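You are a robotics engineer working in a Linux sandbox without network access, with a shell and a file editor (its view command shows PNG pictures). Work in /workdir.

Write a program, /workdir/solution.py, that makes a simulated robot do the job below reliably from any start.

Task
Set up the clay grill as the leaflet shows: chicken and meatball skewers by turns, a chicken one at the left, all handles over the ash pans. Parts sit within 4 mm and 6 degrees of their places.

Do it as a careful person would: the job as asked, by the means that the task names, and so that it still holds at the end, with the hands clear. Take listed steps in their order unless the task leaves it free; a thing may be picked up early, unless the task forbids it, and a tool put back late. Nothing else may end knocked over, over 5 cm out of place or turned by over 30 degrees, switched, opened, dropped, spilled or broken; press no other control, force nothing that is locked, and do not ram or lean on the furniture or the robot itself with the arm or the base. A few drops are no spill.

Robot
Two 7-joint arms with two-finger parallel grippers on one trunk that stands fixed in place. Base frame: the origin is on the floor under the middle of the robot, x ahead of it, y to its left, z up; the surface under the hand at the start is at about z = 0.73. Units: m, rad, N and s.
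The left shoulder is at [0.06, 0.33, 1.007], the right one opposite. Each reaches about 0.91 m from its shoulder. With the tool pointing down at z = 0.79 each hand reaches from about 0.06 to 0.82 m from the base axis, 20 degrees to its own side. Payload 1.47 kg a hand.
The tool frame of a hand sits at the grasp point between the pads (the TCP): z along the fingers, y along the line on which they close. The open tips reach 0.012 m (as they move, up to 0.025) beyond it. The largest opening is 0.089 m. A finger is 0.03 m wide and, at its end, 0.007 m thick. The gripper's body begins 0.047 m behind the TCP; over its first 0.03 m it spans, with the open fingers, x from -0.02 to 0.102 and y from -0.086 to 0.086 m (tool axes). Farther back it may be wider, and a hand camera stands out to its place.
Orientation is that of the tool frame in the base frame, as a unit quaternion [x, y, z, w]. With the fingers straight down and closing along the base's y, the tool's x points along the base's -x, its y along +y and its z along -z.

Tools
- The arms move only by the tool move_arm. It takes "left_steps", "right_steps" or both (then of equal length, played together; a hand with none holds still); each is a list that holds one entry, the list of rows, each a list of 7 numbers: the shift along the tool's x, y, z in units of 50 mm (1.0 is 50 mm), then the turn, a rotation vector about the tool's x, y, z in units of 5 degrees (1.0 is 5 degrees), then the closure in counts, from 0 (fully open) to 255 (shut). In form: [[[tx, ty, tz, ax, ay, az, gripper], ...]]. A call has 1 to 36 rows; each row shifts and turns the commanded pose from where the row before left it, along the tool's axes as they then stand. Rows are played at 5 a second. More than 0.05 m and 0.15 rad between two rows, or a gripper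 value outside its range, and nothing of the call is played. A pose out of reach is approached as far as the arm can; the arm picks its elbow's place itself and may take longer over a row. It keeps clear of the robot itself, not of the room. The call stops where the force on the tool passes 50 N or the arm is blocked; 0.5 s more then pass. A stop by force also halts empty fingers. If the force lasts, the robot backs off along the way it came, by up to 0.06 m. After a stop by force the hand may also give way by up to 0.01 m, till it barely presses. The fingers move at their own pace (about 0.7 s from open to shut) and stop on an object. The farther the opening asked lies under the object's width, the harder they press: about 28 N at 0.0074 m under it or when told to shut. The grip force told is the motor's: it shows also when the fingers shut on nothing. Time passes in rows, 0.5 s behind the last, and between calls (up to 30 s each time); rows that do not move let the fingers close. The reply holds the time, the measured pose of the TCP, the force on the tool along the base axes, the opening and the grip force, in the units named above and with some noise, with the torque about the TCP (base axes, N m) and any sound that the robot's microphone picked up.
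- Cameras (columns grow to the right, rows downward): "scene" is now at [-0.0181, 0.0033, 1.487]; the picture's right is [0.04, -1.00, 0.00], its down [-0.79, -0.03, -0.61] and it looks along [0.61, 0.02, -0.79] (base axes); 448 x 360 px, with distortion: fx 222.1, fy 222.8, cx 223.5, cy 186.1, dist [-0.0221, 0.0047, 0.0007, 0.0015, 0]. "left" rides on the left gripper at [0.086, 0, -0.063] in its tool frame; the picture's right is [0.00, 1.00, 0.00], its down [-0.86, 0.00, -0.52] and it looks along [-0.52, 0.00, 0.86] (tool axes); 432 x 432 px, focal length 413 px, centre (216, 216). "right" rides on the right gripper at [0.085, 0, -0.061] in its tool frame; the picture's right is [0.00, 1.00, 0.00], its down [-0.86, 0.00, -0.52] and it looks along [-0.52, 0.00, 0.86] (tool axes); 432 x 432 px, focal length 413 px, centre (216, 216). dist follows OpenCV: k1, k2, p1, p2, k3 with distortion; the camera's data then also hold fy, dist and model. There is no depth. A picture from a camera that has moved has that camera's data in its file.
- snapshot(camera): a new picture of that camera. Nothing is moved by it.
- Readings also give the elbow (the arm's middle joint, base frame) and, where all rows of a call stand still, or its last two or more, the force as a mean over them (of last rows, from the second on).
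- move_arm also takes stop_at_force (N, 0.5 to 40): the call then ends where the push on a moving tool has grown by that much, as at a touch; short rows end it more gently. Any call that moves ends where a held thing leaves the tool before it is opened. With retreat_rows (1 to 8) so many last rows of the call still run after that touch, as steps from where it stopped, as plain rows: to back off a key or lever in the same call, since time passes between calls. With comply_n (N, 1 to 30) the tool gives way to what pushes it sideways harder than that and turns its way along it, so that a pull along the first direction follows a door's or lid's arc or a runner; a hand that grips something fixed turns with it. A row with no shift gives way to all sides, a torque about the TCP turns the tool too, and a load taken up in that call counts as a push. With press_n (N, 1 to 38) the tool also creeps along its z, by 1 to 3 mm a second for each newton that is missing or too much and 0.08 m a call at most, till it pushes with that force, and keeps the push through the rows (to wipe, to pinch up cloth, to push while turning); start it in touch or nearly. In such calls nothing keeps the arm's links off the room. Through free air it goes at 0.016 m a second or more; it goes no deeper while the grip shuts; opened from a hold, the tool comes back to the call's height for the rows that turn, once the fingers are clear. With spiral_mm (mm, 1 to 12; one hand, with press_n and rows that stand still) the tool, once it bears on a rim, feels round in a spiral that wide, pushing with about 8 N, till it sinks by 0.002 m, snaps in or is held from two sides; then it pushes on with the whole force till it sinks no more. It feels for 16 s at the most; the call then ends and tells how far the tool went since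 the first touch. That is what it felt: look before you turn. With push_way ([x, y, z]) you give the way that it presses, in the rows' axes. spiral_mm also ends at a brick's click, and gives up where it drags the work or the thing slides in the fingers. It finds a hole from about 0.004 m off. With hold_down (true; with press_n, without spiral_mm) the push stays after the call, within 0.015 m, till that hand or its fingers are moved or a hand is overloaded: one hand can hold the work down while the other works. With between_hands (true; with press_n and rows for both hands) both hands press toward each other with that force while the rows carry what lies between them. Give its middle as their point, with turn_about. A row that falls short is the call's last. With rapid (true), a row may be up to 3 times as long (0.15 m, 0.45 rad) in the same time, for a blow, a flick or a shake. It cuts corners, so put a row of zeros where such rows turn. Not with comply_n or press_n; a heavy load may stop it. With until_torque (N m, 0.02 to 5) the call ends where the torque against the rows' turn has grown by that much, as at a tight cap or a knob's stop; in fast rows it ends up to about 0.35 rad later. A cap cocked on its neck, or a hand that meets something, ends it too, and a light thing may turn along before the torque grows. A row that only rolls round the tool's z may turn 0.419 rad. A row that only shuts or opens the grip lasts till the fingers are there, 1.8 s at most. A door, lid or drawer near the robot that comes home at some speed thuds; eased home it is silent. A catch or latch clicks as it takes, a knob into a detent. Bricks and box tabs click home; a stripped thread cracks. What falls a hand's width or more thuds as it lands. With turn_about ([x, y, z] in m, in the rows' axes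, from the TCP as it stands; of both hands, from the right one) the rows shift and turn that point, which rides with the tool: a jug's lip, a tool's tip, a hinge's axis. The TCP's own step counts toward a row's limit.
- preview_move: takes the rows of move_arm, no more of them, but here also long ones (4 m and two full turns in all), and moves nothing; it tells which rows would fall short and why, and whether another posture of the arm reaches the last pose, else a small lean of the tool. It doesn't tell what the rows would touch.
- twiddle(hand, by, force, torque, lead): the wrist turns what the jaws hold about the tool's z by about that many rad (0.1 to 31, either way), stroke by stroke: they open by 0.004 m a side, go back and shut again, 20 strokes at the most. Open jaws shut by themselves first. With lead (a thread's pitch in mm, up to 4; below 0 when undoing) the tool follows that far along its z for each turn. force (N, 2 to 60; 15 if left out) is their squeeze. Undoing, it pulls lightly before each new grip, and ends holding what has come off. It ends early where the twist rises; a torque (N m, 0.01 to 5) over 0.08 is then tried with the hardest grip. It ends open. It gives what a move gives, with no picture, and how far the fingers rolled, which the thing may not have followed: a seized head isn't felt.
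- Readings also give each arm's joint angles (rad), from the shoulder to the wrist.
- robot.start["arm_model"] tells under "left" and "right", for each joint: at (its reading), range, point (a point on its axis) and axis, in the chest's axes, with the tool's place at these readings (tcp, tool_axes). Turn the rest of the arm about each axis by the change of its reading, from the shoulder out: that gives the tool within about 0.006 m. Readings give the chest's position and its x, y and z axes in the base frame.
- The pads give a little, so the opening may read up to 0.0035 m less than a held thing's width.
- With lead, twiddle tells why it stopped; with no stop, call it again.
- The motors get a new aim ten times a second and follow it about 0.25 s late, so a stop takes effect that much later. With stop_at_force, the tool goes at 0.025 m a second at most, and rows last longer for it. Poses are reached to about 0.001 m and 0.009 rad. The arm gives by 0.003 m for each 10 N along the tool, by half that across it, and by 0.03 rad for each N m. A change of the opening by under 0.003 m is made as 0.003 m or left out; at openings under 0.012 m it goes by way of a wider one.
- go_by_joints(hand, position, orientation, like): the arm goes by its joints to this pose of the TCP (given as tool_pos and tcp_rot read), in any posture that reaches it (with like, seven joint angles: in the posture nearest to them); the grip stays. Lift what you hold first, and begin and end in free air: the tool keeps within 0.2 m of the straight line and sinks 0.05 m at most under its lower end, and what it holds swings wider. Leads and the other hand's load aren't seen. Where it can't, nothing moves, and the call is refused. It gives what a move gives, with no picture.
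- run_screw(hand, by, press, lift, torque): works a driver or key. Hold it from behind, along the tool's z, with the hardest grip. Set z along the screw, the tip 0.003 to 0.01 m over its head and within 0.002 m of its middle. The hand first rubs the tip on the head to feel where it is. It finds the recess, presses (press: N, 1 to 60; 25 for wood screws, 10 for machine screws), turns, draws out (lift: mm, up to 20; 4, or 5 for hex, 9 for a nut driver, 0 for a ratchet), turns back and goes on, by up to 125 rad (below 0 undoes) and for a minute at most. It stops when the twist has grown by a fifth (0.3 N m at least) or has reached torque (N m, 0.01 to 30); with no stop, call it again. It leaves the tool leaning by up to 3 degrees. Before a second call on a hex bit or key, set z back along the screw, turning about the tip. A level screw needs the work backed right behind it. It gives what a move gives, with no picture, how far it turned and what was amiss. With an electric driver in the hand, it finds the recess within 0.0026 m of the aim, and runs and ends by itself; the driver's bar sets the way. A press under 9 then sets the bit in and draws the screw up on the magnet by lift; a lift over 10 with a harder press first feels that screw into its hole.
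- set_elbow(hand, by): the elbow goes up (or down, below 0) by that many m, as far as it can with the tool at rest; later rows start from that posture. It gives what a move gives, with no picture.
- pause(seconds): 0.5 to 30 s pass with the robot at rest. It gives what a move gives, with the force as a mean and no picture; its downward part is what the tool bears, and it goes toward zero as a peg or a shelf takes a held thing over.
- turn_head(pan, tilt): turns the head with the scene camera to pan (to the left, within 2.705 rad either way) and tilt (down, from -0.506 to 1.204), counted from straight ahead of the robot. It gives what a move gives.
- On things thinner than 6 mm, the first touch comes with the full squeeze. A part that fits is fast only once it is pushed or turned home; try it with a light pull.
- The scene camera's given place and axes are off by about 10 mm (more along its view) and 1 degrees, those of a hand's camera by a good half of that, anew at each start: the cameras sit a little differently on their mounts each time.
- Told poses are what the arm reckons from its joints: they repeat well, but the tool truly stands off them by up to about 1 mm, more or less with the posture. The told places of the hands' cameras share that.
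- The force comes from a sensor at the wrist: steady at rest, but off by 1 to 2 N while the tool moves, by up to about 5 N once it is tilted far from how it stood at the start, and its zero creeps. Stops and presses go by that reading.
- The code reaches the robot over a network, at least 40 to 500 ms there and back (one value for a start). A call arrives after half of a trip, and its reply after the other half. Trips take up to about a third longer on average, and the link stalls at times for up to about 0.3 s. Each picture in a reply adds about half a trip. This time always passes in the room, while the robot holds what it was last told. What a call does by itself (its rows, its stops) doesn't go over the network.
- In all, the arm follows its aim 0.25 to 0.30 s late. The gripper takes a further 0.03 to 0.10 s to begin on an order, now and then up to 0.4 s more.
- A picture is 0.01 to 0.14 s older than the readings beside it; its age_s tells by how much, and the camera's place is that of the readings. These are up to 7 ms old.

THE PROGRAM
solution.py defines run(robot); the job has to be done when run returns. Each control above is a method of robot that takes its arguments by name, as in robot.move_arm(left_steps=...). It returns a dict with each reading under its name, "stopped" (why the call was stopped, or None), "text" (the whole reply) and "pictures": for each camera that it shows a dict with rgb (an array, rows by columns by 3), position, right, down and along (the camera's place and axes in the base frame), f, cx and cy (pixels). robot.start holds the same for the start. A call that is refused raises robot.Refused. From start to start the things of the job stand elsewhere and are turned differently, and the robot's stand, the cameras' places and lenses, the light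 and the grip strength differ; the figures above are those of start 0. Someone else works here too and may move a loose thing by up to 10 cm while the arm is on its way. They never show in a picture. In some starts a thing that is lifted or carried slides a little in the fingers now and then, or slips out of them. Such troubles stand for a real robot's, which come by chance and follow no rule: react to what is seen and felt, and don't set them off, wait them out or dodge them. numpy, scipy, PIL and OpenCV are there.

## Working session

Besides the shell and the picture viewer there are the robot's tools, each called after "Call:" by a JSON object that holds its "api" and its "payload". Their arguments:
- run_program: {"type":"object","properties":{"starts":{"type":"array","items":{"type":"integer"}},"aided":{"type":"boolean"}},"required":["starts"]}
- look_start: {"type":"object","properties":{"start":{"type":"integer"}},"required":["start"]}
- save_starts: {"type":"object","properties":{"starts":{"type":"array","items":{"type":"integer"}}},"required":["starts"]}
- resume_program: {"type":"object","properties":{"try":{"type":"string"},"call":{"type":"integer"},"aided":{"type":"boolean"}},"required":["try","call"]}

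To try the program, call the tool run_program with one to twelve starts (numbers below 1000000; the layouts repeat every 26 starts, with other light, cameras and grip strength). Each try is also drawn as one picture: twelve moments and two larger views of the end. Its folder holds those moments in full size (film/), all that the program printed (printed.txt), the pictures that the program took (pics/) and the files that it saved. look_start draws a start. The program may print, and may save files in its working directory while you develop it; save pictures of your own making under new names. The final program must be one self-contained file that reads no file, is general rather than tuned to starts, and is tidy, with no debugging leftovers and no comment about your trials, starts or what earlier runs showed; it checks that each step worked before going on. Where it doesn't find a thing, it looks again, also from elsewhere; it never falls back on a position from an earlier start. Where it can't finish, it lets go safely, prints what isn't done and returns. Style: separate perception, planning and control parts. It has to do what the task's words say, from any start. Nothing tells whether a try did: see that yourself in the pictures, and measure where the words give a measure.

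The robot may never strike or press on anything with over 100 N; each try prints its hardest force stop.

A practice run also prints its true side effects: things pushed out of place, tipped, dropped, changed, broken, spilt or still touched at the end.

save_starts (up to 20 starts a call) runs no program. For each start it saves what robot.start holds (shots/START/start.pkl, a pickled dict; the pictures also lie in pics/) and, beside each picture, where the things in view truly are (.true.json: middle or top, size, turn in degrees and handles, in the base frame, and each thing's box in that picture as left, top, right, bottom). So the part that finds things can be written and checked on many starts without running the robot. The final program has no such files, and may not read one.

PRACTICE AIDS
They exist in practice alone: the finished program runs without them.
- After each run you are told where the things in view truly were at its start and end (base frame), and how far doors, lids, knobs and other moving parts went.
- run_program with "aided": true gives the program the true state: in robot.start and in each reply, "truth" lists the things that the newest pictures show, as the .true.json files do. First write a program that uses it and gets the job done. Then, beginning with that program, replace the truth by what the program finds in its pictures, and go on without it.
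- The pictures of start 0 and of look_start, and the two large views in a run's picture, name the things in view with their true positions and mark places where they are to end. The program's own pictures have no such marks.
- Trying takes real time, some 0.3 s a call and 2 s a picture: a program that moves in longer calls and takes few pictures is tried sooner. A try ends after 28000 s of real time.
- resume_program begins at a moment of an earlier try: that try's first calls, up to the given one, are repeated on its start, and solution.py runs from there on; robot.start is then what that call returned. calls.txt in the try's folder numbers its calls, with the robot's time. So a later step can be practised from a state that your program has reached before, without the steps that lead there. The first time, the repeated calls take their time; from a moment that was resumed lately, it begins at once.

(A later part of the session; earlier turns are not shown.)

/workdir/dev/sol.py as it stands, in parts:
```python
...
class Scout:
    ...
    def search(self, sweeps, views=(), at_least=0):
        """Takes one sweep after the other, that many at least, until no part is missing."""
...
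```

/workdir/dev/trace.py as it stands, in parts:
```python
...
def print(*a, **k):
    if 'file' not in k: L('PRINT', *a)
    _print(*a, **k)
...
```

```bash
cd /workdir; cat src/g_job.py
```

```text
# ------------------------------------------------------------------------------------------------
# The job
# ------------------------------------------------------------------------------------------------

LOOK_HEIGHT = 45.0
MOST_TRIES = 14
MOST_REPAIRS = 6


class Job:
    """Brings the parts to their seats one by one. troubles counts what went wrong at the present seat."""

    def __init__(self, robot):
        self.scout = Scout(robot)
        self.pending = leaflet_steps()
        self.troubles = 0
        self.origin = None
        self.refused = robot.Refused

    @property
    def arm(self):
        return self.scout.arm

    @property
    def wary(self):
        """A fit that is only fair counts as a trouble, until fresh looks have not made it better."""
        return self.troubles < 2

    def plan(self, part, seat):
        """The arm and the transfer that bring the part to its seat, or else nearer to it; or None."""
        arms = self.scout.arms
        seat = seat.moved(self.scout.grill.pose)
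        for direct in (True, False):
            options = [(arm, arm.planner.transfer(part, seat) if direct
                        else arm.planner.staging(part, seat, [other.planner for other in arms])) for arm in arms]
            options = [(arm, transfer, direct) for arm, transfer in options if transfer]
            if options:
                return min(options, key=lambda option: option[1].cost - 0.7 * (option[0] is self.arm))
        return None

    def candidates(self, seat):
        """The loose parts for that seat: first those on the grill, then from its side of the table inward."""
        scout = self.scout
        place = carry(scout.grill.pose @ seat.pose, seat.shape.middle)
        side = 0 if seat.shape in SKEWERS else np.sign(seat.pose[1, 3])

        def merit(thing):
            aside, distance = thing.middle[1] - scout.grill.middle[1], norm(thing.middle - place)
            if scout.on_grill(thing):
                return 2000 - distance
            return (side * aside if side else abs(aside)) - distance / 100

        loose = [thing for thing in scout.things if thing.shape is seat.shape and not thing.seat]
        return sorted(loose, key=merit, reverse=True)

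    def choose(self, favourite, seat):
        """That part or else another one for which there is a plan, and the plan."""
        for part in dict.fromkeys([favourite, *self.candidates(seat)]):
            plan = self.plan(part, seat)
            if plan:
                return part, plan
        return favourite, None

    def shove(self, part):
        """Pushes a part that cannot be taken where it lies out into the open."""
        for arm in self.scout.arms_in_turn():
            way = None if self.scout.on_grill(part) else arm.planner.shove(part)
            if way:
                start, end = way
                self.scout.call(arm)
                arm.grip(0)
                arm.travel(shift(z=LOOK_HEIGHT) @ start)
                if not arm.feel([shift(z=5) @ start, start], 5):
                    arm.feel([between(start, end, 0.9), end], 6)
                    part.pose = shift(*(arm.pose - start)[:2, 3]) @ part.pose
                arm.glide([shift(z=LOOK_HEIGHT) @ between(arm.aim, start, 0.05)], 0.5)
                return
        raise GiveUp(f"there is no way to take hold of a {part.shape.name}")

    def pick(self, part, pickup, lift):
        """Takes hold of the part and lifts it; false if it lies so far off that the grasp needs a new plan."""
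        arm, on_grill = self.arm, self.scout.on_grill(part)
        arm.asked = pickup.opening
        planned = part.pose @ pickup.approach
        arm.travel(shift(*lift) @ planned)
        spread = (2, 2, 1.5, 1.5, 1.5, 1.5) if on_grill else (4, 4, 0, 0, 0, 2)
        fit = locate(part.shape, part.pose, [arm.look()], spread, self.scout.around(part))
        if fit.firm or (fit.fair and not self.wary):
            part.pose = fit.pose
        elif not on_grill:
            raise Trouble("it is not where it was")
        tool = part.pose @ pickup.approach
        if way_length(planned, tool, 3, 2) > 1:
            return False
        out = lift / norm(lift)
        arm.glide([shift(*32 * out) @ tool])
        arm.feel([shift(*5 * out) @ tool, tool], 5)
        if way_length(arm.pose, tool, 2.5, 2) > 1:
            arm.glide([shift(*lift) @ tool])
            raise Trouble("the fingers met something on their way")
        error = step_of(inv(tool) @ arm.pose) * [1, 0, 1, 0, 1, 0]
        arm.grip(0)
        if not -5.5 < arm.opening - pickup.width < pickup.opening - pickup.width - 5:
            arm.grip(pickup.opening)
            arm.glide([shift(*lift) @ tool])
            raise Trouble("the fingers did not get hold of it")
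        arm.load, arm.load_pose, arm.load_width = part, inv(pickup.hold @ pose_of(error)), arm.opening
        self.origin = None if on_grill else arm.pose
        arm.glide([shift(*lift) @ arm.aim], 0.3)
        return True

    def take_aim(self, goal):
        """Finds how the load lies in the fingers; returns the goal as the same view shows the grill."""
        arm, scout = self.arm, self.scout
        part, view = arm.load, arm.look()
        guess, fingers = view.tool @ arm.load_pose, view.tool @ shift(z=15)
        fit = locate(part.shape, guess, [view], (1.5, 0.5, 1.5, 0.3, 2, 0.3), frame=fingers)
        if not fit.firm:
            fit = locate(part.shape, guess, [view], (8, 0.5, 8, 0.3, 12, 0.3), frame=fingers)
        if fit.firm:
            arm.load_pose = inv(view.tool) @ fit.pose
        elif self.wary:
            raise Trouble("it does not lie in the fingers as it should")
        part.pose = view.tool @ arm.load_pose
        blinds = [part] + [thing for thing in scout.things if thing.seat]
        fit = locate(GRILL, scout.grill.pose, [view], (1.2, 1.2, 0, 0, 0, 0.15), blinds)
        if fit.firm:
            return goal.moved(fit.pose @ inv(scout.grill.pose))
        if fit.points > 2 * FEW_POINTS and self.wary:
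            raise Trouble("the grill is not where it was")
        return goal

    def put(self, goal, on_grill):
        """Brings the load to the goal by feel and lets go of it there."""
        arm = self.arm
        depth = norm(goal.way_out)
        out = goal.way_out / depth
        for _ in range(3):
            arm.travel(goal.way[0] @ inv(arm.load_pose))
            aimed = self.take_aim(goal) if on_grill else goal
            *way, home = (pose @ inv(arm.load_pose) for pose in aimed.way)
            arm.glide([way[1]], 0.5)
            arm.feel([*way[2:], shift(*-goal.overshoot * out) @ home], goal.push)
            if (arm.pose - home)[:3, 3] @ out < goal.slack:
                arm.release(out * min(depth, 62))
                return
            arm.glide([shift(*out * ((way[0] - arm.pose)[:3, 3] @ out)) @ arm.aim], 0.4)
        raise Trouble("it does not go in")

    def set_down(self):
        """Puts the load back where it lay on the table, or else on a free spot."""
        arm, origin, self.origin = self.arm, self.origin, None
        if origin is not None:
            goal = table_seat(arm.load.shape, origin @ arm.load_pose)
        else:
            goal = arm.planner.free_spot(arm.load, arm.load_pose, arm.load_width)
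        if goal is None:
            raise GiveUp("there is no free spot on the table")
        self.put(goal, False)

    def move(self, part, seat, arm, transfer, direct):
        """Carries out a plan; true if the part was let go of in its seat."""
        self.scout.call(arm)
        lift = seat.moved(self.scout.grill.pose).way_out if self.scout.on_grill(part) else UP * LOOK_HEIGHT
        if not self.pick(part, transfer.pickup, lift):
            return False
        self.put(transfer.goal, direct)
        return direct

    def relocate(self, part, seat):
        """Finds the grill and the part anew; returns the part as it now lies, and the views of the grill."""
        scout = self.scout
        views = [scout.inspect()]
        if scout.on_grill(part):
            if scout.sight(part, seat, views):
                return part, views
            views.append(scout.inspect(swing=-30 * self.arm.sign))
            if scout.sight(part, seat, views):
                return part, views
        return scout.seek(part, thorough=not self.wary), views

    def install(self, seat):
        """Brings a part to the seat; returns the views that show it there."""
        self.troubles = 0
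        part = self.candidates(seat)[0]
        # A rail's notches repeat, so a close look cannot tell whether it was shifted lengthwise.
        unsure = self.scout.on_grill(part) or part.shape is RAIL
        for _ in range(MOST_TRIES):
            try:
                if self.arm.load:
                    self.set_down()
                if unsure:
                    part, views = self.relocate(part, seat)
                    if seat.moved(self.scout.grill.pose).holds(part):
                        part.seat = seat
                        return views
                part, plan = self.choose(part, seat)
                if plan:
                    unsure = self.move(part, seat, *plan)
                else:
                    self.shove(part)
                    unsure = True
            except Trouble as trouble:
                print(f"{seat.name}: {trouble}")
                self.troubles += 1
                unsure = True
        raise GiveUp(f"the {seat.name} does not go into its place")

    def disturbed(self, shape, views):
        """Frees and returns the seats of that shape's layer whose parts the views no longer show in them."""
        scout, seats = self.scout, []
        layer = SKEWERS if shape in SKEWERS else (shape,)
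        for part in [thing for thing in scout.things if thing.seat and thing.shape in layer]:
            if not (scout.sight(part, part.seat, views) and part.seat.moved(scout.grill.pose).holds(part)):
                seats.append(part.seat)
                part.seat = None
        return seats

    def clear_hands(self):
        arm = self.arm
        if arm.load:
            try:
                self.set_down()
            except (Trouble, GiveUp):
                if arm.load:
                    arm.feel([shift(z=TABLE_Z - (arm.pose @ arm.load_pose)[2, 3]) @ arm.aim], 4)
                    arm.release(UP * LOOK_HEIGHT)
        arm.park()

    def run(self):
        try:
            self.scout.take_stock()
            for _ in range(len(self.pending) + MOST_REPAIRS):
                if self.pending:
                    views = self.install(self.pending[0])
                    self.pending[:1] = self.disturbed(self.pending[0].shape, views)
        except (GiveUp, Trouble, self.refused) as reason:
            print(f"Stopped: {reason}.")
        try:
            if self.arm:
                self.clear_hands()
        except (Trouble, self.refused) as reason:
            print(f"The hands may not be clear: {reason}.")
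        print(f"Not done: {', '.join(seat.name for seat in self.pending)}." if self.pending else "The grill is set up.")


def run(robot):
    Job(robot).run()
```

```bash
cd /workdir; ls runs; cat dev/rp.py dev/ls.py dev/trace.py dev/build.py
```

```text
002_start1
003_start0
004_start0
005_start0
006_start0
006_start1
006_start10
006_start3
006_start5
006_start6
006_start8
007_start0
007_start1
008_start0
008_start1
009_start0
009_start1
010_start0
010_start1
011_start0
011_start1
011_start2
011_start3
012_start4
012_start5
012_start6
012_start7
012_start8
012_start9
013_start26
013_start27
013_start28
013_start29
014_start30
014_start31
014_start32
014_start33
014_start34
014_start36
014_start37
014_start38
# helpers for traced runs
from ds import *
import glob
SH={s.name:s for s in (GRILL,PAN,GRATE,COAL,RAIL,LEAFLET,CARTON,BOARD,MEATBALLS,CHICKEN)}
def rd(run,i): return pickle.load(open(f'/workdir/runs/{run}/v{i:03d}.pkl','rb'))
def cams_of(run):
    cams={}
    for f in sorted(glob.glob(f'/workdir/runs/{run}/v*.pkl'))[:45]:
        d=pickle.load(open(f,'rb')); c=Camera.__new__(Camera); c.mount,c.error,c.calibrated=d['mount'],d['error'],True; cams[d['side']]=c
    return cams
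def view(run,i,cams=None):
    d=rd(run,i); p=d['pic']; p['rgb']=cv2.imread(f'/workdir/runs/{run}/v{i:03d}.png')[:,:,::-1].copy()
    if cams: c=cams[d['side']]
    else:
        c=Camera.__new__(Camera); c.mount,c.error,c.calibrated=d['mount'],d['error'],True
    v=View(p,c,d['pos'],d['opening']); v.d=d; v.id=i
    return v
def things(d): return [Thing(SH[t[0]],*t[1:]) for t in d]
def label(m,s):
    cv2.putText(m,s,(4,16),cv2.FONT_HERSHEY_SIMPLEX,0.55,(0,255,255),1,cv2.LINE_AA); return m
def sheet(ims,cols,out='/tmp/m.png'):
    while len(ims)%cols: ims.append(np.zeros_like(ims[0]))
    cv2.imwrite(out,np.vstack([np.hstack(ims[i:i+cols]) for i in range(0,len(ims),cols)]))
if __name__=='__main__':
    import sys
    run,cols,scale=sys.argv[1],int(sys.argv[2]),float(sys.argv[3]); ims=[]
    for i in map(int,sys.argv[4:]):
        v=view(run,i); f=v.d['fits']
        last={}
        for q in f: last[q['shape']]=q
        m=None
        for q in last.values():
            if m is not None: v.image_keep=v.image
            mm=draw(v,[(SH[q['shape']],q['pose'])],scale,things(q['others']))
            if m is None: m=mm; base=draw(v,[],scale)
            else: ch=(mm!=base).any(2); m[ch]=mm[ch]
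        if m is None: m=draw(v,[],scale)
        ims.append(label(m,f'v{i} '+' '.join(k[:7] for k in last)))
    sheet(ims,cols)
import sys,re
# compact per-part summary of a traced run
for run in sys.argv[1:]:
    print('==',run); line=''
    for l in open(f'/workdir/runs/{run}/log.txt'):
        n=l[1:4].strip(); t=l[12:].strip().replace('-0.0','0').replace('0.0','0')
        if t.startswith('INSTALL'): print(line); line=f'#{n} '+re.sub(r' wall.*','',t[8:]).replace('charcoal stick','coal').replace(' skewer in notch','')
        elif not line: continue
        elif t.startswith('plan'): m=re.search(r"'(\w)\w+', '(\w+)', 'cost (\S+) w (\S+)",t); line+=f' | {m[1]} {m[2][0]} c{m[3]} w{m[4]}' if m else ' | noplan'
        elif t.startswith('fit'):
            m=re.search(r'fit (\S+).* v(\d+) match=(\S+) step=\[(.*?)\]',t); s=[float(x) for x in m[4].split()]
            line+=f' {"G" if m[1]=="grill" else "v"+m[2]}:{int(float(m[3].split("/")[0])*100)}'+('' if float(m[3].split('/')[1])>0.5 else 'w'+m[3].split('/')[1][1:])+''+(f'({m[4]})' if max(map(abs,s))>1.5 else '')
        elif t.startswith('felt'):
            m=re.search(r'felt (\w*) \[(.*?)\]',t)
            if m[1] or max(abs(float(x)) for x in m[2].split())>1.3: line+=f' {"T" if m[1] else "f"}[{m[2]}]'
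        elif t.startswith('FOUND'): line+=' '+t.replace('array','')[:120]
        elif t.startswith('PRINT'): line+=' !!'+t[6:].split(': ')[-1][:60]
        elif t.startswith('CHECK'):
            o=[float(x) for x in t.split('[')[1].strip(']').split()]
            if 'UNSEEN' in t or max(map(abs,o))>2: line+=' '+t
        elif 'STOP' in t and 'touch' not in t: line+=' STOP'+t.split('STOP')[1][:45].replace('hand): the','')
        elif t.startswith('Traceback'): line+=' TRACEBACK'
    print(line)
# ---- practice-only tracing
import os, time, pickle, traceback, functools, json
np.set_printoptions(linewidth=220, formatter={'float': lambda x: f'{x:.1f}'})
START = int(os.getcwd().split('start')[-1].split('_')[0]) if 'start' in os.getcwd() else -1
_log = open('log.txt', 'w', buffering=1)
S = dict(t=0.0, n=0, v=0, truth=None, views={}, wall=time.time())
def L(*a): print(f"[{S['n']:3d} {S['t']:6.1f}]", *a, file=_log)
class Spy:
    def __init__(s, r): s._r = r; s.start = r.start; s.Refused = r.Refused
    def __getattr__(s, name):
        f = getattr(s._r, name)
        def g(**k):
            r = f(**k); S['n'] += 1; S['t'] = r.get('time', S['t'])
            if r.get('truth'): S['truth'] = r['truth']
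            if name == 'snapshot': S['pic'] = r['pictures'][k['camera']]
            elif name == 'move_arm':
                a = 'left' if 'left_steps' in k else 'right'; rows = k[a + '_steps'][0]
                o = {q: v for q, v in k.items() if 'steps' not in q}
                L(f"    mv {a[0]} n={len(rows)} {' '.join(f'{q[:4]}{v}' for q, v in o.items())} p={np.array(r[a+'_tool_pos'])*1e3} F={r[a+'_ft_force']} M={r[a+'_moment']} w={r[a+'_gripper_width']*1e3:.1f}/{r[a+'_grasp_force']}", ('STOP ' + r['stopped'].replace('the force on the tool changed by as much as was asked', 'touch')[8:]) if r['stopped'] else '',
                  *[l for l in r['text'].split('\n') if l and not l.startswith(('left_', 'right_', 'time', 'chest', 'head', 'left joints', 'right joints', 'stopped in row'))])
            elif name != 'pause': L('   ', name, r['stopped'] or '')
            return r
        return g
def wrap(owner, name, after=None, before=None):
    f = owner[name] if isinstance(owner, dict) else getattr(owner, name)
    @functools.wraps(f)
    def g(*a, **k):
        if before: before(*a, **k)
        t = time.process_time(); r = f(*a, **k); S['dt'] = time.process_time() - t
        if after: after(r, *a, **k)
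        return r
    owner.__setitem__(name, g) if isinstance(owner, dict) else setattr(owner, name, g)
def _look(v, arm):
    S['v'] += 1; v.id = S['v']
    p = dict(S['pic']); rgb = p.pop('rgb')
    cv2.imwrite(f'v{v.id:03d}.png', np.ascontiguousarray(rgb[:, :, ::-1]))
    pickle.dump(dict(pic=p, side=arm.side, mount=arm.camera.mount, error=arm.camera.error, pos=arm.pose[:3, 3], opening=arm.opening, truth=S['truth'],
                     things=[(t.shape.name, t.pose, bool(t.seat)) for t in arm.planner.things], fits=[]), open(f'v{v.id:03d}.pkl', 'wb'))
    L(f'  view {v.id} {arm.side[0]}', stance_of(v.tool), 'aimerr', (arm.pose - arm.aim)[:3, 3], 'J', *(f'{j:.2f}' for j in arm.joints))
wrap(Arm, 'look', _look)
def _loc(fit, shape, guess, views, spread, others=(), frame=None):
    if len(views) == 1 and hasattr(views[0], 'id') and S.get('on') and not S.get('seek') and not S.get('quiet'):
        fr = guess @ shift(*shape.middle) if frame is None else frame
        L(f'  fit {shape.name} v{views[0].id} match={fit.match:.2f}/{fit.weakest:.2f}/{fit.points} step={step_of(inv(fr) @ fit.pose @ inv(guess) @ fr)} at={step_of(fit.pose)}')
        f = f'v{views[0].id:03d}.pkl'; d = pickle.load(open(f, 'rb'))
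        d['fits'].append(dict(shape=shape.name, guess=guess, pose=fit.pose, spread=spread, frame=frame, others=[(t.shape.name, t.pose) for t in others])); pickle.dump(d, open(f, 'wb'))
wrap(globals(), 'locate', _loc)
wrap(globals(), 'calibrate', lambda fit, cam, *a: L('calibrated', step_of(cam.error), fit and (step_of(fit.pose), fit.match)))
def _stock(r, job):
    S['on'] = True
    for t in job.things: L('  thing', t.shape.name, step_of(t.pose))
    pickle.dump([(t.shape.name, t.pose) for t in job.things], open('world.pkl', 'wb'))
wrap(Scout, 'take_stock', _stock)
wrap(Job, 'install', before=lambda job, seat, *a: L('INSTALL', seat.name, f"wall {time.time()-S['wall']:.0f}"))
wrap(Job, 'plan', lambda r, job, part, *a: L('  plan', f"{S['dt']:.1f}s", step_of(part.pose), r and (r[0].side, 'direct' if r[2] else 'stage', f'cost {r[1].cost:.1f} w {r[1].pickup.width} open {r[1].pickup.opening:.0f}', stance_of(part.pose @ r[1].pickup.approach), stance_of(r[1].goal.pose @ r[1].pickup.hold))))
wrap(Planner, 'shove', lambda r, pl, t: L('PRINT shove', f"{S['dt']:.0f}s", r and (stance_of(r[0]), r[1][:2, 3])))
wrap(Job, 'pick', before=lambda job, part, p, *a: L('  PICK', stance_of(part.pose @ p.approach)))
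wrap(Job, 'put', before=lambda job, g, *a: L('  PUT', step_of(g.pose)))
wrap(Scout, 'seek', before=lambda job, part, *a, **k: L('  SEEK', part.middle, k))
def _sight(r, sc, part, seat, views):
    S['quiet'] = False
    m = shift(*part.shape.middle); off = step_of(inv(seat.moved(sc.grill.pose).nearest(part.pose) @ m) @ part.pose @ m)
    if not r or not part.seat or not seat.moved(sc.grill.pose).holds(part): L('  CHECK', seat.name, 'seen' if r else 'UNSEEN', off)
def _sight0(sc, part, *a): S['quiet'] = bool(part.seat)
wrap(Scout, 'sight', _sight, _sight0)
wrap(Arm, 'feel', lambda r, arm, c, *a: L('      felt', 'TOUCH' if r else '', (arm.pose - c[-1])[:3, 3], step_of(arm.pose @ inv(c[-1]))[3:], 'F', arm.force))
wrap(Planner, 'route', lambda r, *a: S['dt'] > 1.5 and L(f"  route {S['dt']:.1f}s"))
_print = print
def print(*a, **k):
    if 'file' not in k: L('PRINT', *a)
    _print(*a, **k)
_run = run
def run(robot):
    try: _run(Spy(robot))
    except Exception:
        L(traceback.format_exc()); _print(traceback.format_exc()[-700:])
    _print(f"sim {S['t']:.0f}s calls {S['n']} views {S['v']} wall {time.time()-S['wall']:.0f}s")

def _seek0(job, *a, **k): S['seek'] = True; S['had'] = list(job.things)
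def _seek1(r, job, *a, **k):
    S['seek'] = False
    L('  FOUND', [(t.shape.name, step_of(t.pose)) for t in job.things if t not in S['had']], 'dropped', [t.shape.name for t in S['had'] if t not in job.things])
wrap(Scout, 'seek', _seek1, _seek0)
import sys,glob
src=''.join(open(f).read() for f in sorted(glob.glob('/workdir/src/[a-z]_*.py'))).rstrip()+'\n'
open('/workdir/dev/sol.py','w').write(src)
if len(sys.argv)>1:
    extra=''.join('\n\n'+open('/workdir/dev/'+a).read() for a in sys.argv[1:] if a!='final')
    open('/workdir/solution.py','w').write(src+extra)
```

```bash
cd /workdir; python3 dev/ls.py 014_start36 | tail -45 | cut -c1-220; ls runs/014_start36 runs/014_start36/film
```

```text
== 014_start36

#53 left ash pan | l d c0.9 w16 v17:84 v18:89 G:0w0 T[-2.3 -0.1 -0.4] G:85 v19:74
#70 right ash pan | r d c0.9 w16 v20:17(7.6 -2.0 0 0 0 0.8) !!it is not where it was G:88 FOUND [('ash pan', ([479.1, -439.7, 730, 0, 0, -25.4]))] dropped ['ash pan'] | r d c0.9 w16 v23:89 v24:91 G:0w0 f[-2.3 0.3 0] G:86
#97 right fire grate | r d c0.6 w45 v26:86 v27:79 G:97 G:82 v28:92
#114 left fire grate | l d c0.9 w45 v29:80 v30:80 G:99 G:80 v31:91
#133 coal 1 | l d c3.7 w51.5 v32:84 v33:73 G:91 f[-0.1 0.2 1.6] G:84 v34:90
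#153 coal 2 | l d c3.4 w51.5 v35:95 v36:85 G:77 f[0.2 -0.6 1.4] G:84 v37:94
#172 coal 3 | l s c6.1 w33 v38:89(-7.3 0.1 0 0 0 0.4) | l s c6.1 w33 v39:85 f[-0.2 -0.5 1.6] | l d c2.9 w51.5 v40:99(0.6 2.3 0 0 0 0) v41:91 G:74 f[0.7 -0.6 2.7] G:84 v42:88
#207 coal 4 | r d c3.2 w51.5 v43:90 v44:97 G:94 f[0.8 -0.2 1.7] G:87 v45:96
#225 coal 5 | r s c1.0 w33 v46:98 | r d c3.3 w51.5 v47:98 v48:100 G:87 G:87 v49:95
#257 coal 6 | r s c4.0 w33 v50:95 | r d c3.2 w51.5 v51:99 v52:97 G:94 G:86 v53:96
#289 rear rail G:85 FOUND [('skewer rail', ([522.6, -95.0, 730, 0, 0, -1.1]))] dropped ['skewer rail'] | r d c6.5 w12 v56:93 STOP in row 17 (right  held thing left  !!it slipped out of the fingers G:82 v57:50w.19(-2.5 2.
runs/014_start36:
calls.txt
film
film.png
log.txt
pics
printed.txt
solution.py
v001.pkl
v001.png
v002.pkl
v002.png
v003.pkl
v003.png
v004.pkl
v004.png
v005.pkl
v005.png
v006.pkl
v006.png
v007.pkl
v007.png
v008.pkl
v008.png
v009.pkl
v009.png
v010.pkl
v010.png
v011.pkl
v011.png
v012.pkl
v012.png
v013.pkl
v013.png
v014.pkl
v014.png
v015.pkl
v015.png
v016.pkl
v016.png
v017.pkl
v017.png
v018.pkl
v018.png
v019.pkl
v019.png
v020.pkl
v020.png
v021.pkl
v021.png
v022.pkl
v022.png
v023.pkl
v023.png
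v024.pkl
v024.png
v025.pkl
v025.png
v026.pkl
v026.png
v027.pkl
v027.png
v028.pkl
v028.png
v029.pkl
v029.png
v030.pkl
v030.png
v031.pkl
v031.png
v032.pkl
v032.png
v033.pkl
v033.png
v034.pkl
v034.png
v035.pkl
v035.png
v036.pkl
v036.png
v037.pkl
v037.png
v038.pkl
v038.png
v039.pkl
v039.png
v040.pkl
v040.png
v041.pkl
v041.png
v042.pkl
v042.png
v043.pkl
v043.png
v044.pkl
v044.png
v045.pkl
v045.png
v046.pkl
v046.png
v047.pkl
v047.png
v048.pkl
v048.png
v049.pkl
v049.png
v050.pkl
v050.png
v051.pkl
v051.png
v052.pkl
v052.png
v053.pkl
v053.png
v054.pkl
v054.png
v055.pkl
v055.png
v056.pkl
v056.png
v057.pkl
v057.png
v058.pkl
v058.png
v059.pkl
v059.png
v060.pkl
v060.png
v061.pkl
v061.png
v062.pkl
v062.png
v063.pkl
v063.png
v064.pkl
v064.png
v065.pkl
v065.png
v066.pkl
v066.png
v067.pkl
v067.png
v068.pkl
v068.png
v069.pkl
v069.png
v070.pkl
v070.png
v071.pkl
v071.png
v072.pkl
v072.png
v073.pkl
v073.png
v074.pkl
v074.png
v075.pkl
v075.png
v076.pkl
v076.png
v077.pkl
v077.png
v078.pkl
v078.png
v079.pkl
v079.png
world.pkl

runs/014_start36/film:
00_0s.png
01_25s.png
02_60s.png
03_86s.png
04_124s.png
05_155s.png
06_224s.png
07_279s.png
08_351s.png
09_438s.png
10_602s.png
11_696s.png
```

```bash
cd /workdir/dev; python3 rp.py 014_start36 3 1 56 57 58; grep -n -A28 "INSTALL rear rail" ../runs/014_start36/log.txt | cut -c1-230
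```

```text
410:[289  547.7] INSTALL rear rail wall 815
411-[290  549.2]     mv r n=1  p=[507.8 48.7 1027.3] F=[-2.2, -2.3, -1.0] M=[0.23, -0.31, 0.25] w=88.8/0.0 
412-[292  550.3]   view 54 r [507.7 48.8 1027.3 -0.1 -48.0 -0.3] aimerr [-0.1 0.0 0.0] J 0.13 0.07 0.74 2.04 -1.08 0.74 1.59
413-[292  550.3]   fit grill v54 match=0.85/0.82/622 step=[-0.1 -0.1 -0.0 0.0 0.0 0.0] at=[629.4 50.7 729.7 0.0 0.0 -0.3]
414-[292  550.3]   SEEK [522.7 -95.3 741.0] {'thorough': False}
415-[293  552.5]     mv r n=6  p=[486.2 -98.9 1037.5] F=[-1.7, -1.3, -0.2] M=[0.15, -0.21, 0.09] w=88.8/0.0 
416-[295  553.6]   view 55 r [486.3 -98.5 1037.7 -0.2 -30.9 0.3] aimerr [0.0 0.0 0.0] J 0.16 -0.31 0.39 2.31 -0.26 0.67 0.73
417-[295  553.6]   FOUND [('skewer rail', array([522.6, -95.0, 730.0, 0.0, 0.0, -1.1]))] dropped ['skewer rail']
418-[295  553.6]   plan 0.5s [522.6 -95.0 730.0 0.0 0.0 -1.1] ('right', 'direct', 'cost 6.5 w 12 open 28', array([521.7, -139.0, 767.5, -0.0, -0.0, 88.9]), array([675.2, 6.4, 872.2, -0.0, -0.0, 89.7]))
419-[295  553.6]   PICK [521.7 -139.0 767.5 -0.0 -0.0 88.9]
420-[296  559.3]     mv r n=17  p=[523.2 -138.3 812.6] F=[0.2, -0.1, -0.1] M=[0.02, 0.04, 0.0] w=27.6/0.2 
421-[298  560.4]   view 56 r [523.0 -138.1 812.3 0.1 -0.4 89.0] aimerr [0.1 0.1 -0.1] J 0.12 0.33 0.28 2.11 -0.14 0.71 -1.06
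422-[298  560.4]   fit skewer rail v56 match=0.93/0.91/200 step=[0.3 0.1 0.0 0.0 0.0 -0.0] at=[522.9 -94.9 730.0 0.0 0.0 -1.2]
423-[299  561.5]     mv r n=1  p=[521.7 -139.0 799.8] F=[-0.3, -0.1, -0.2] M=[0.03, -0.04, 0.01] w=27.6/0.1 
424-[300  563.8]     mv r n=8 stop5 p=[521.4 -139.1 767.7] F=[0.3, 0.3, 0.1] M=[-0.04, 0.06, 0.01] w=27.6/0.0 
425-[300  563.8]       felt  [-0.6 -0.2 0.2] [0.2 0.3 -0.3] F [0.3 0.3 0.1]
426-[301  564.9]     mv r n=1  p=[521.3 -139.1 768.0] F=[0.0, 0.2, 0.5] M=[0.11, 0.02, 0.08] w=12.0/27.8 
427-[302  566.8]     mv r n=6  p=[522.3 -139.1 811.8] F=[0.1, 0.1, -3.1] M=[-0.22, 0.06, 0.02] w=12.0/27.5 
428-[302  566.8]   PUT [675.4 50.4 834.7 0.0 0.0 -0.3]
429-[303  571.1]     mv r n=20  p=[615.5 6.2 901.1] F=[0.1, 0.6, 0.0] M=[-0.08, 0.03, 0.01] w=0.0/22.6 STOP in row 17 (right hand): the held thing left the tool; the commanded pose is now the measured one
430-[303  571.1] PRINT rear rail: it slipped out of the fingers
431-[304  575.4]     mv r n=18  p=[508.0 48.3 1027.6] F=[-1.9, -2.5, -0.7] M=[0.25, -0.26, 0.28] w=88.8/0.0 
432-[306  576.5]   view 57 r [507.9 48.5 1027.4 -0.3 -48.1 -0.3] aimerr [-0.0 0.0 0.0] J 0.77 0.05 0.09 2.05 -1.04 0.72 1.57
433-[306  576.5]   fit grill v57 match=0.82/0.78/655 step=[0.2 0.1 -0.0 0.0 0.0 0.0] at=[629.7 50.8 729.7 0.0 0.0 -0.3]
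434-[306  576.5]   fit skewer rail v57 match=0.50/0.19/457 step=[-2.5 2.0 -6.1 0.3 -0.0 0.1] at=[673.2 52.7 828.6 0.3 -0.0 -0.2]
435-[306  576.5]   fit skewer rail v57 match=0.52/0.24/472 step=[-5.0 0.3 -1.2 -0.3 -1.1 -0.2] at=[670.9 50.8 833.5 -0.3 -1.1 -0.5]
436-[306  576.5]   fit skewer rail v57 match=0.33/0.28/472 step=[5.5 -1.1 4.9 -2.2 6.0 -14.2] at=[620.7 49.2 868.5 -1.9 5.8 -14.8]
437-[306  576.5]   fit skewer rail v57 match=0.49/0.21/475 step=[-7.2 -3.4 2.9 -3.1 -1.8 -1.6] at=[668.8 46.6 837.6 -3.1 -1.8 -1.9]
438-[306  576.5]   CHECK rear rail UNSEEN [-59.3 -0.2 28.9 0.2 -0.2 -0.3]
```

View /tmp/m.png

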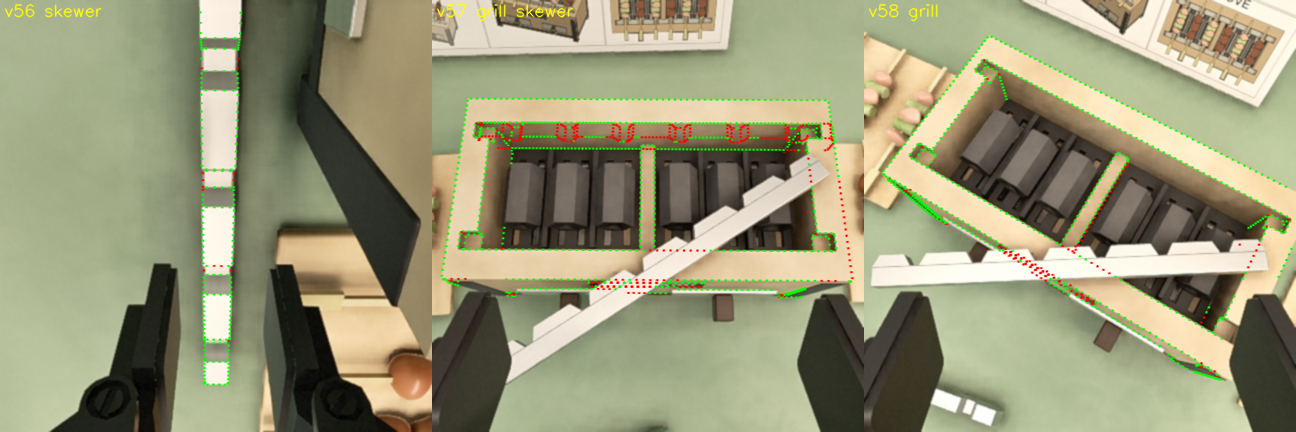

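```bash
cd /workdir/runs; for r in 011_start* 012_start* 013_start* 014_start*; do python3 - "$r" <<'E'
import sys,re
r=sys.argv[1]
try: ls=open(f'{r}/log.txt').read().split('\n')
except: sys.exit()
cur='';tg=None;npick=0
for i,l in enumerate(ls):
    if 'INSTALL' in l: cur=l.split('INSTALL')[1].split('wall')[0].strip()
    m=re.search(r'w=([\d.]+)/([\d.]+)',l)
    if m and 'n=1 ' in l and float(m[2])>15 and float(m[1])>3: tg=float(l[5:11]); pg=re.search(r'p=\[(.*?)\]',l)[1]; npick+=1
    if 'held thing left' in l:
        t=float(l[5:11]); print(r,cur,'pick#',npick,'dt %.1f'%(t-tg),re.search(r'n=\d+',l)[0],re.search(r'row \d+',l)[0],'from',pg,'to',re.search(r'p=\[(.*?)\]',l)[1])
E
done
```

```text
012_start5 charcoal stick 1 pick# 6 dt 2.0 n=6 row 6 from 841.5 282.8 762.8 to 841.2 282.0 806.1
012_start5 charcoal stick 1 pick# 7 dt 4.6 n=11 row 6 from 843.8 287.7 761.2 to 774.2 390.0 800.2
012_start5 charcoal stick 3 pick# 14 dt 4.1 n=5 row 5 from 692.4 480.9 769.0 to 692.3 480.8 895.7
012_start6 left ash pan pick# 1 dt 1.9 n=6 row 6 from 506.2 478.3 761.5 to 506.0 478.4 806.3
012_start9 charcoal stick 4 pick# 8 dt 1.6 n=6 row 6 from 742.7 -232.8 768.7 to 742.8 -233.6 812.2
013_start26 right ash pan pick# 4 dt 2.3 n=6 row 6 from 492.2 -416.9 760.5 to 491.5 -416.6 805.1
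013_start27 charcoal stick 5 pick# 16 dt 9.0 n=4 row 4 from 837.3 -186.7 761.3 to 714.3 -390.5 790.4
013_start29 left fire grate pick# 7 dt 4.3 n=27 row 6 from 882.0 411.3 767.2 to 875.9 410.6 932.2
014_start32 right fire grate pick# 3 dt 5.4 n=21 row 10 from 746.5 -431.1 763.2 to 719.0 -321.5 900.4
014_start32 front rail pick# 21 dt 1.9 n=6 row 5 from 395.4 88.7 767.8 to 395.2 88.9 808.4
014_start36 rear rail pick# 22 dt 6.2 n=20 row 17 from 521.3 -139.1 768.0 to 615.5 6.2 901.1
```

```bash
cd /workdir; cp -r src tmp/src_014; cat dev/ds.py; cat dev/x3.py; python3 dev/ls.py 013_start27 | tail -1 | cut -c1-1500; python3 dev/ls.py 013_start28 | tail -1 | cut -c1-1200; grep "  view" runs/014_start36/log.txt | tail -23 | cut -c1-70
```

```text
import json,cv2,pickle,time,numpy as np
import sol
from sol import *
np.set_printoptions(precision=2,suppress=True,linewidth=200)
def pic(base):
    j=json.load(open(base+'.json')); j['rgb']=cv2.imread(base+'.png')[:,:,::-1].copy(); return j
def toolpose(r,side):
    T=shift(*np.array(r[side+'_tool_pos'])*1000); T[:3,:3]=Rotation.from_quat(r[side+'_tcp_rot']).as_matrix(); return T
def load(s):
    st=pickle.load(open(f'/workdir/shots/{s}/start.pkl','rb'))
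    cams={a:Camera(st['pictures'][a],toolpose(st,a)) for a in('left','right')}
    V={};truth={}
    for a in cams:
        for n in 's0 s1 s2 s3 c0 c1 c2 c3'.split():
            p=pic(f'/workdir/runs/006_start{s}/v_{a}_{n}'); V[a,n]=View(p,cams[a],np.array(p['tool'][0])*1e3,88.8)
            for t in p['truth']: truth[tuple(t['centre'])]=t
    return cams,V,list(truth.values())
def draw(view,items,scale=2,others=()):
    m=cv2.resize((255*(view.image[:,:,::-1]/255.).clip(0,1)**0.75).astype(np.uint8),None,fx=scale,fy=scale,interpolation=cv2.INTER_CUBIC)
    for shape,pose in items:
        pts,n=view.outline(shape,pose,others)
        if not len(pts): continue
        px=view.project(carry(pose,pts)); miss,st=view.nearest_edges(px,n,1.5)
        for q,e,s in zip(px,miss,st):
            cv2.circle(m,tuple(np.round(((q+.5)*scale-.5)*16).astype(int)),int(9*scale),(0,255,0) if abs(e)<1.2 and s>FAINT_EDGE else (0,0,255),-1,cv2.LINE_AA,4)
    return m

OFF={'ash pan':50.5,'chicken skewer':-14,'meatball skewer':-14}
def terr(thing,truth):
    c=carry(thing.pose,np.array([OFF.get(thing.shape.name,0),0,0]))
    ts=[t for t in truth if t['name'].endswith(thing.shape.name)]
    if not ts: return None
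    t=min(ts,key=lambda t:norm(np.array(t['centre'][:2])*1e3-c[:2]))
    per=360/len(thing.shape.alike)
    return np.r_[c[:2]-np.array(t['centre'][:2])*1e3,(yaw_of(thing.pose)-t['yaw']-90+per/2)%per-per/2]
# ---- practice-only fault injection
CUR = dict(seat=None, done=set())
wrap(Job, 'install', before=lambda job, seat: CUR.update(seat=seat.name))
def once(names):
    n = CUR['seat']
    if any(k in n for k in names) and n not in CUR['done']:
        CUR['done'].add(n); L('PRINT inject', n); return True
def drop(arm):
    arm.load.pose, arm.load = arm.pose @ arm.load_pose, None
    arm.grip(arm.opening + 6); arm.grip(0)
    raise Trouble('dropped on purpose')
if START % 26 == 0:
    _holds = Seat.holds
    def holds(self, part):
        r = _holds(self, part)
        import inspect as _i
        if r and _i.stack()[1].function == 'install' and once(['left ash', 'left fire', 'stick 2', 'stick 6', 'rear rail', 'notch 3', 'notch 4']): return False
        return r
    Seat.holds = holds
if START % 26 in (1, 3):
    def _p(r, job, *a):
        if r and once(['fire', 'rail', 'notch', 'right ash']): drop(job.arm)
    wrap(Job, 'pick', _p)
if START % 26 == 2:
    def _a(r, job, *a):
        if once(['left ash', 'left fire', 'stick 1', 'stick 5', 'rail', 'notch 3', 'notch 4']): drop(job.arm)
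    wrap(Job, 'take_aim', _a)
#352 front rail | l d c3.4 w12 G:90 FOUND [('skewer rail', ([470.1, -9.2, 730, 0, 0, -9.3]))] dropped ['skewer rail'] | l d c3.4 w12 v70:85 !!inject front rail !!dropped on purpose G:91 FOUND [('skewer rail', ([489.4, -11.8, 730, 0, 0, -9.2]))] dropped ['skewer rail'] | l d c9.0 w12 v73:44(-1.4 -1.8 0 0 0 0) !!it is not where it was G:90 FOUND [('skewer rail', ([489.4, -11.8, 730, 0, 0, -9.2]))] dropped ['skewer rail'] | r d c8.8 w12 v84:41(-1.2 -2.4 0 0 0 0.4) !!it is not where it was G:84 FOUND [('skewer rail', ([489.6, -12.0, 730, 0, 0, -9.2]))] dropped ['skewer rail'] | l d c9.0 w12 v95:48(-2.6 -2.2 0 0 0 0) !!it is not where it was G:92 FOUND [('skewer rail', ([489.3, -11.8, 730, 0, 0, -9.3]))] dropped ['skewer rail'] | r d c8.8 w12 v106:40(-0.7 9.1 0 0 0 0.2) !!it is not where it was G:85 FOUND [('skewer rail', ([489.5, -11.9, 730, 0, 0, -9.2]))] dropped ['skewer rail'] | l d c9.0 w12 v117:49(-2.5 -1.9 0 0 0 0) !!it is not where it was G:93 FOUND [('skewer rail', ([489.5, -11.7, 730, 0, 0, -9.3]))] dropped ['skewer rail'] | r d c8.9 w12 v128:31 !!it is not where it was G:84 FOUND [('skewer rail', ([489.7, -11.7, 730, 0, 0, -9.2]))] dropped ['skewer rail'] | l d c9.0 w12 v139:50(-2.6 -1.1 0 0 0 0) !!it is not where it was G:91 FOUND [('skewer rail', ([489.3, -11.8, 730, 0, 0, -9.2]))] dropped ['skewer rail'] | r d c8.9 w12 v150:36(-0.2 8.9 0 0 0 0.1) !!it is not where it was G:84 FOUND [('skewer rail', ([489.7, -11.9, 730, 0, 0, -9.3]))] dropped ['skewer rail'] | l d c9.
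#53 left ash pan | l d c0.9 w16 | l d c0.9 w16 v17:88 v18:83 G:0w0 !!inject left ash pan !!dropped on purpose G:89 !!one ash pan is not to be found. !!left ash pan, right ash pan, right fire grate, left fire gra
[306  576.5]   view 57 r [507.9 48.5 1027.4 -0.3 -48.1 -0.3] aimerr [-
[309  580.6]   view 58 r [522.8 -0.5 1026.7 23.9 -41.5 29.8] aimerr [0
[312  585.6]   view 59 r [463.1 -423.3 1038.3 -0.1 -30.9 -0.1] aimerr 
[315  589.6]   view 60 r [763.4 -422.3 1037.7 -0.2 -31.2 -0.1] aimerr 
[318  593.6]   view 61 r [752.4 -133.3 1038.0 -0.2 -31.2 -0.1] aimerr 
[321  597.5]   view 62 r [463.4 -134.1 1039.1 -0.1 -30.7 0.3] aimerr [
[326  608.9]   view 63 l [455.3 420.8 1061.1 -0.0 -30.8 0.2] aimerr [-
[329  612.9]   view 64 l [755.6 420.1 1062.4 0.1 -31.2 0.0] aimerr [-0
[332  616.7]   view 65 l [745.4 130.7 1060.5 0.1 -31.2 0.0] aimerr [-0
[335  620.7]   view 66 l [455.4 132.0 1061.0 -0.2 -31.1 -0.4] aimerr [
[339  629.5]   view 67 r [382.4 -542.6 1037.2 -0.4 -31.3 -0.3] aimerr 
[342  633.3]   view 68 r [623.8 -562.8 1037.5 -0.1 -30.8 0.3] aimerr [
[345  636.9]   view 69 r [813.6 -522.5 1038.8 0.0 -31.2 -0.3] aimerr [
[348  640.6]   view 70 r [802.4 -283.4 1038.0 -0.2 -31.1 -0.1] aimerr 
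[351  644.9]   view 71 r [614.2 -284.4 1038.4 0.3 -31.0 0.4] aimerr [0
[354  649.1]   view 72 r [384.2 -22.4 1037.7 0.1 -30.9 -0.1] aimerr [0
[357  652.9]   view 73 r [383.0 -282.6 1038.5 -0.2 -30.8 0.1] aimerr [
[362  666.2]   view 74 l [375.5 540.3 1060.8 -0.1 -31.0 -0.1] aimerr [
[365  669.8]   view 75 l [615.6 561.8 1061.3 -0.2 -31.0 0.3] aimerr [-
[368  673.2]   view 76 l [805.2 520.7 1061.5 0.3 -31.3 -0.0] aimerr [-
[371  677.2]   view 77 l [605.6 280.4 1060.4 0.0 -31.0 0.1] aimerr [-0
[374  681.5]   view 78 l [375.2 21.4 1060.5 0.0 -31.0 0.1] aimerr [0.0
[377  685.3]   view 79 l [376.6 280.7 1061.4 -0.0 -30.7 -0.1] aimerr [
```

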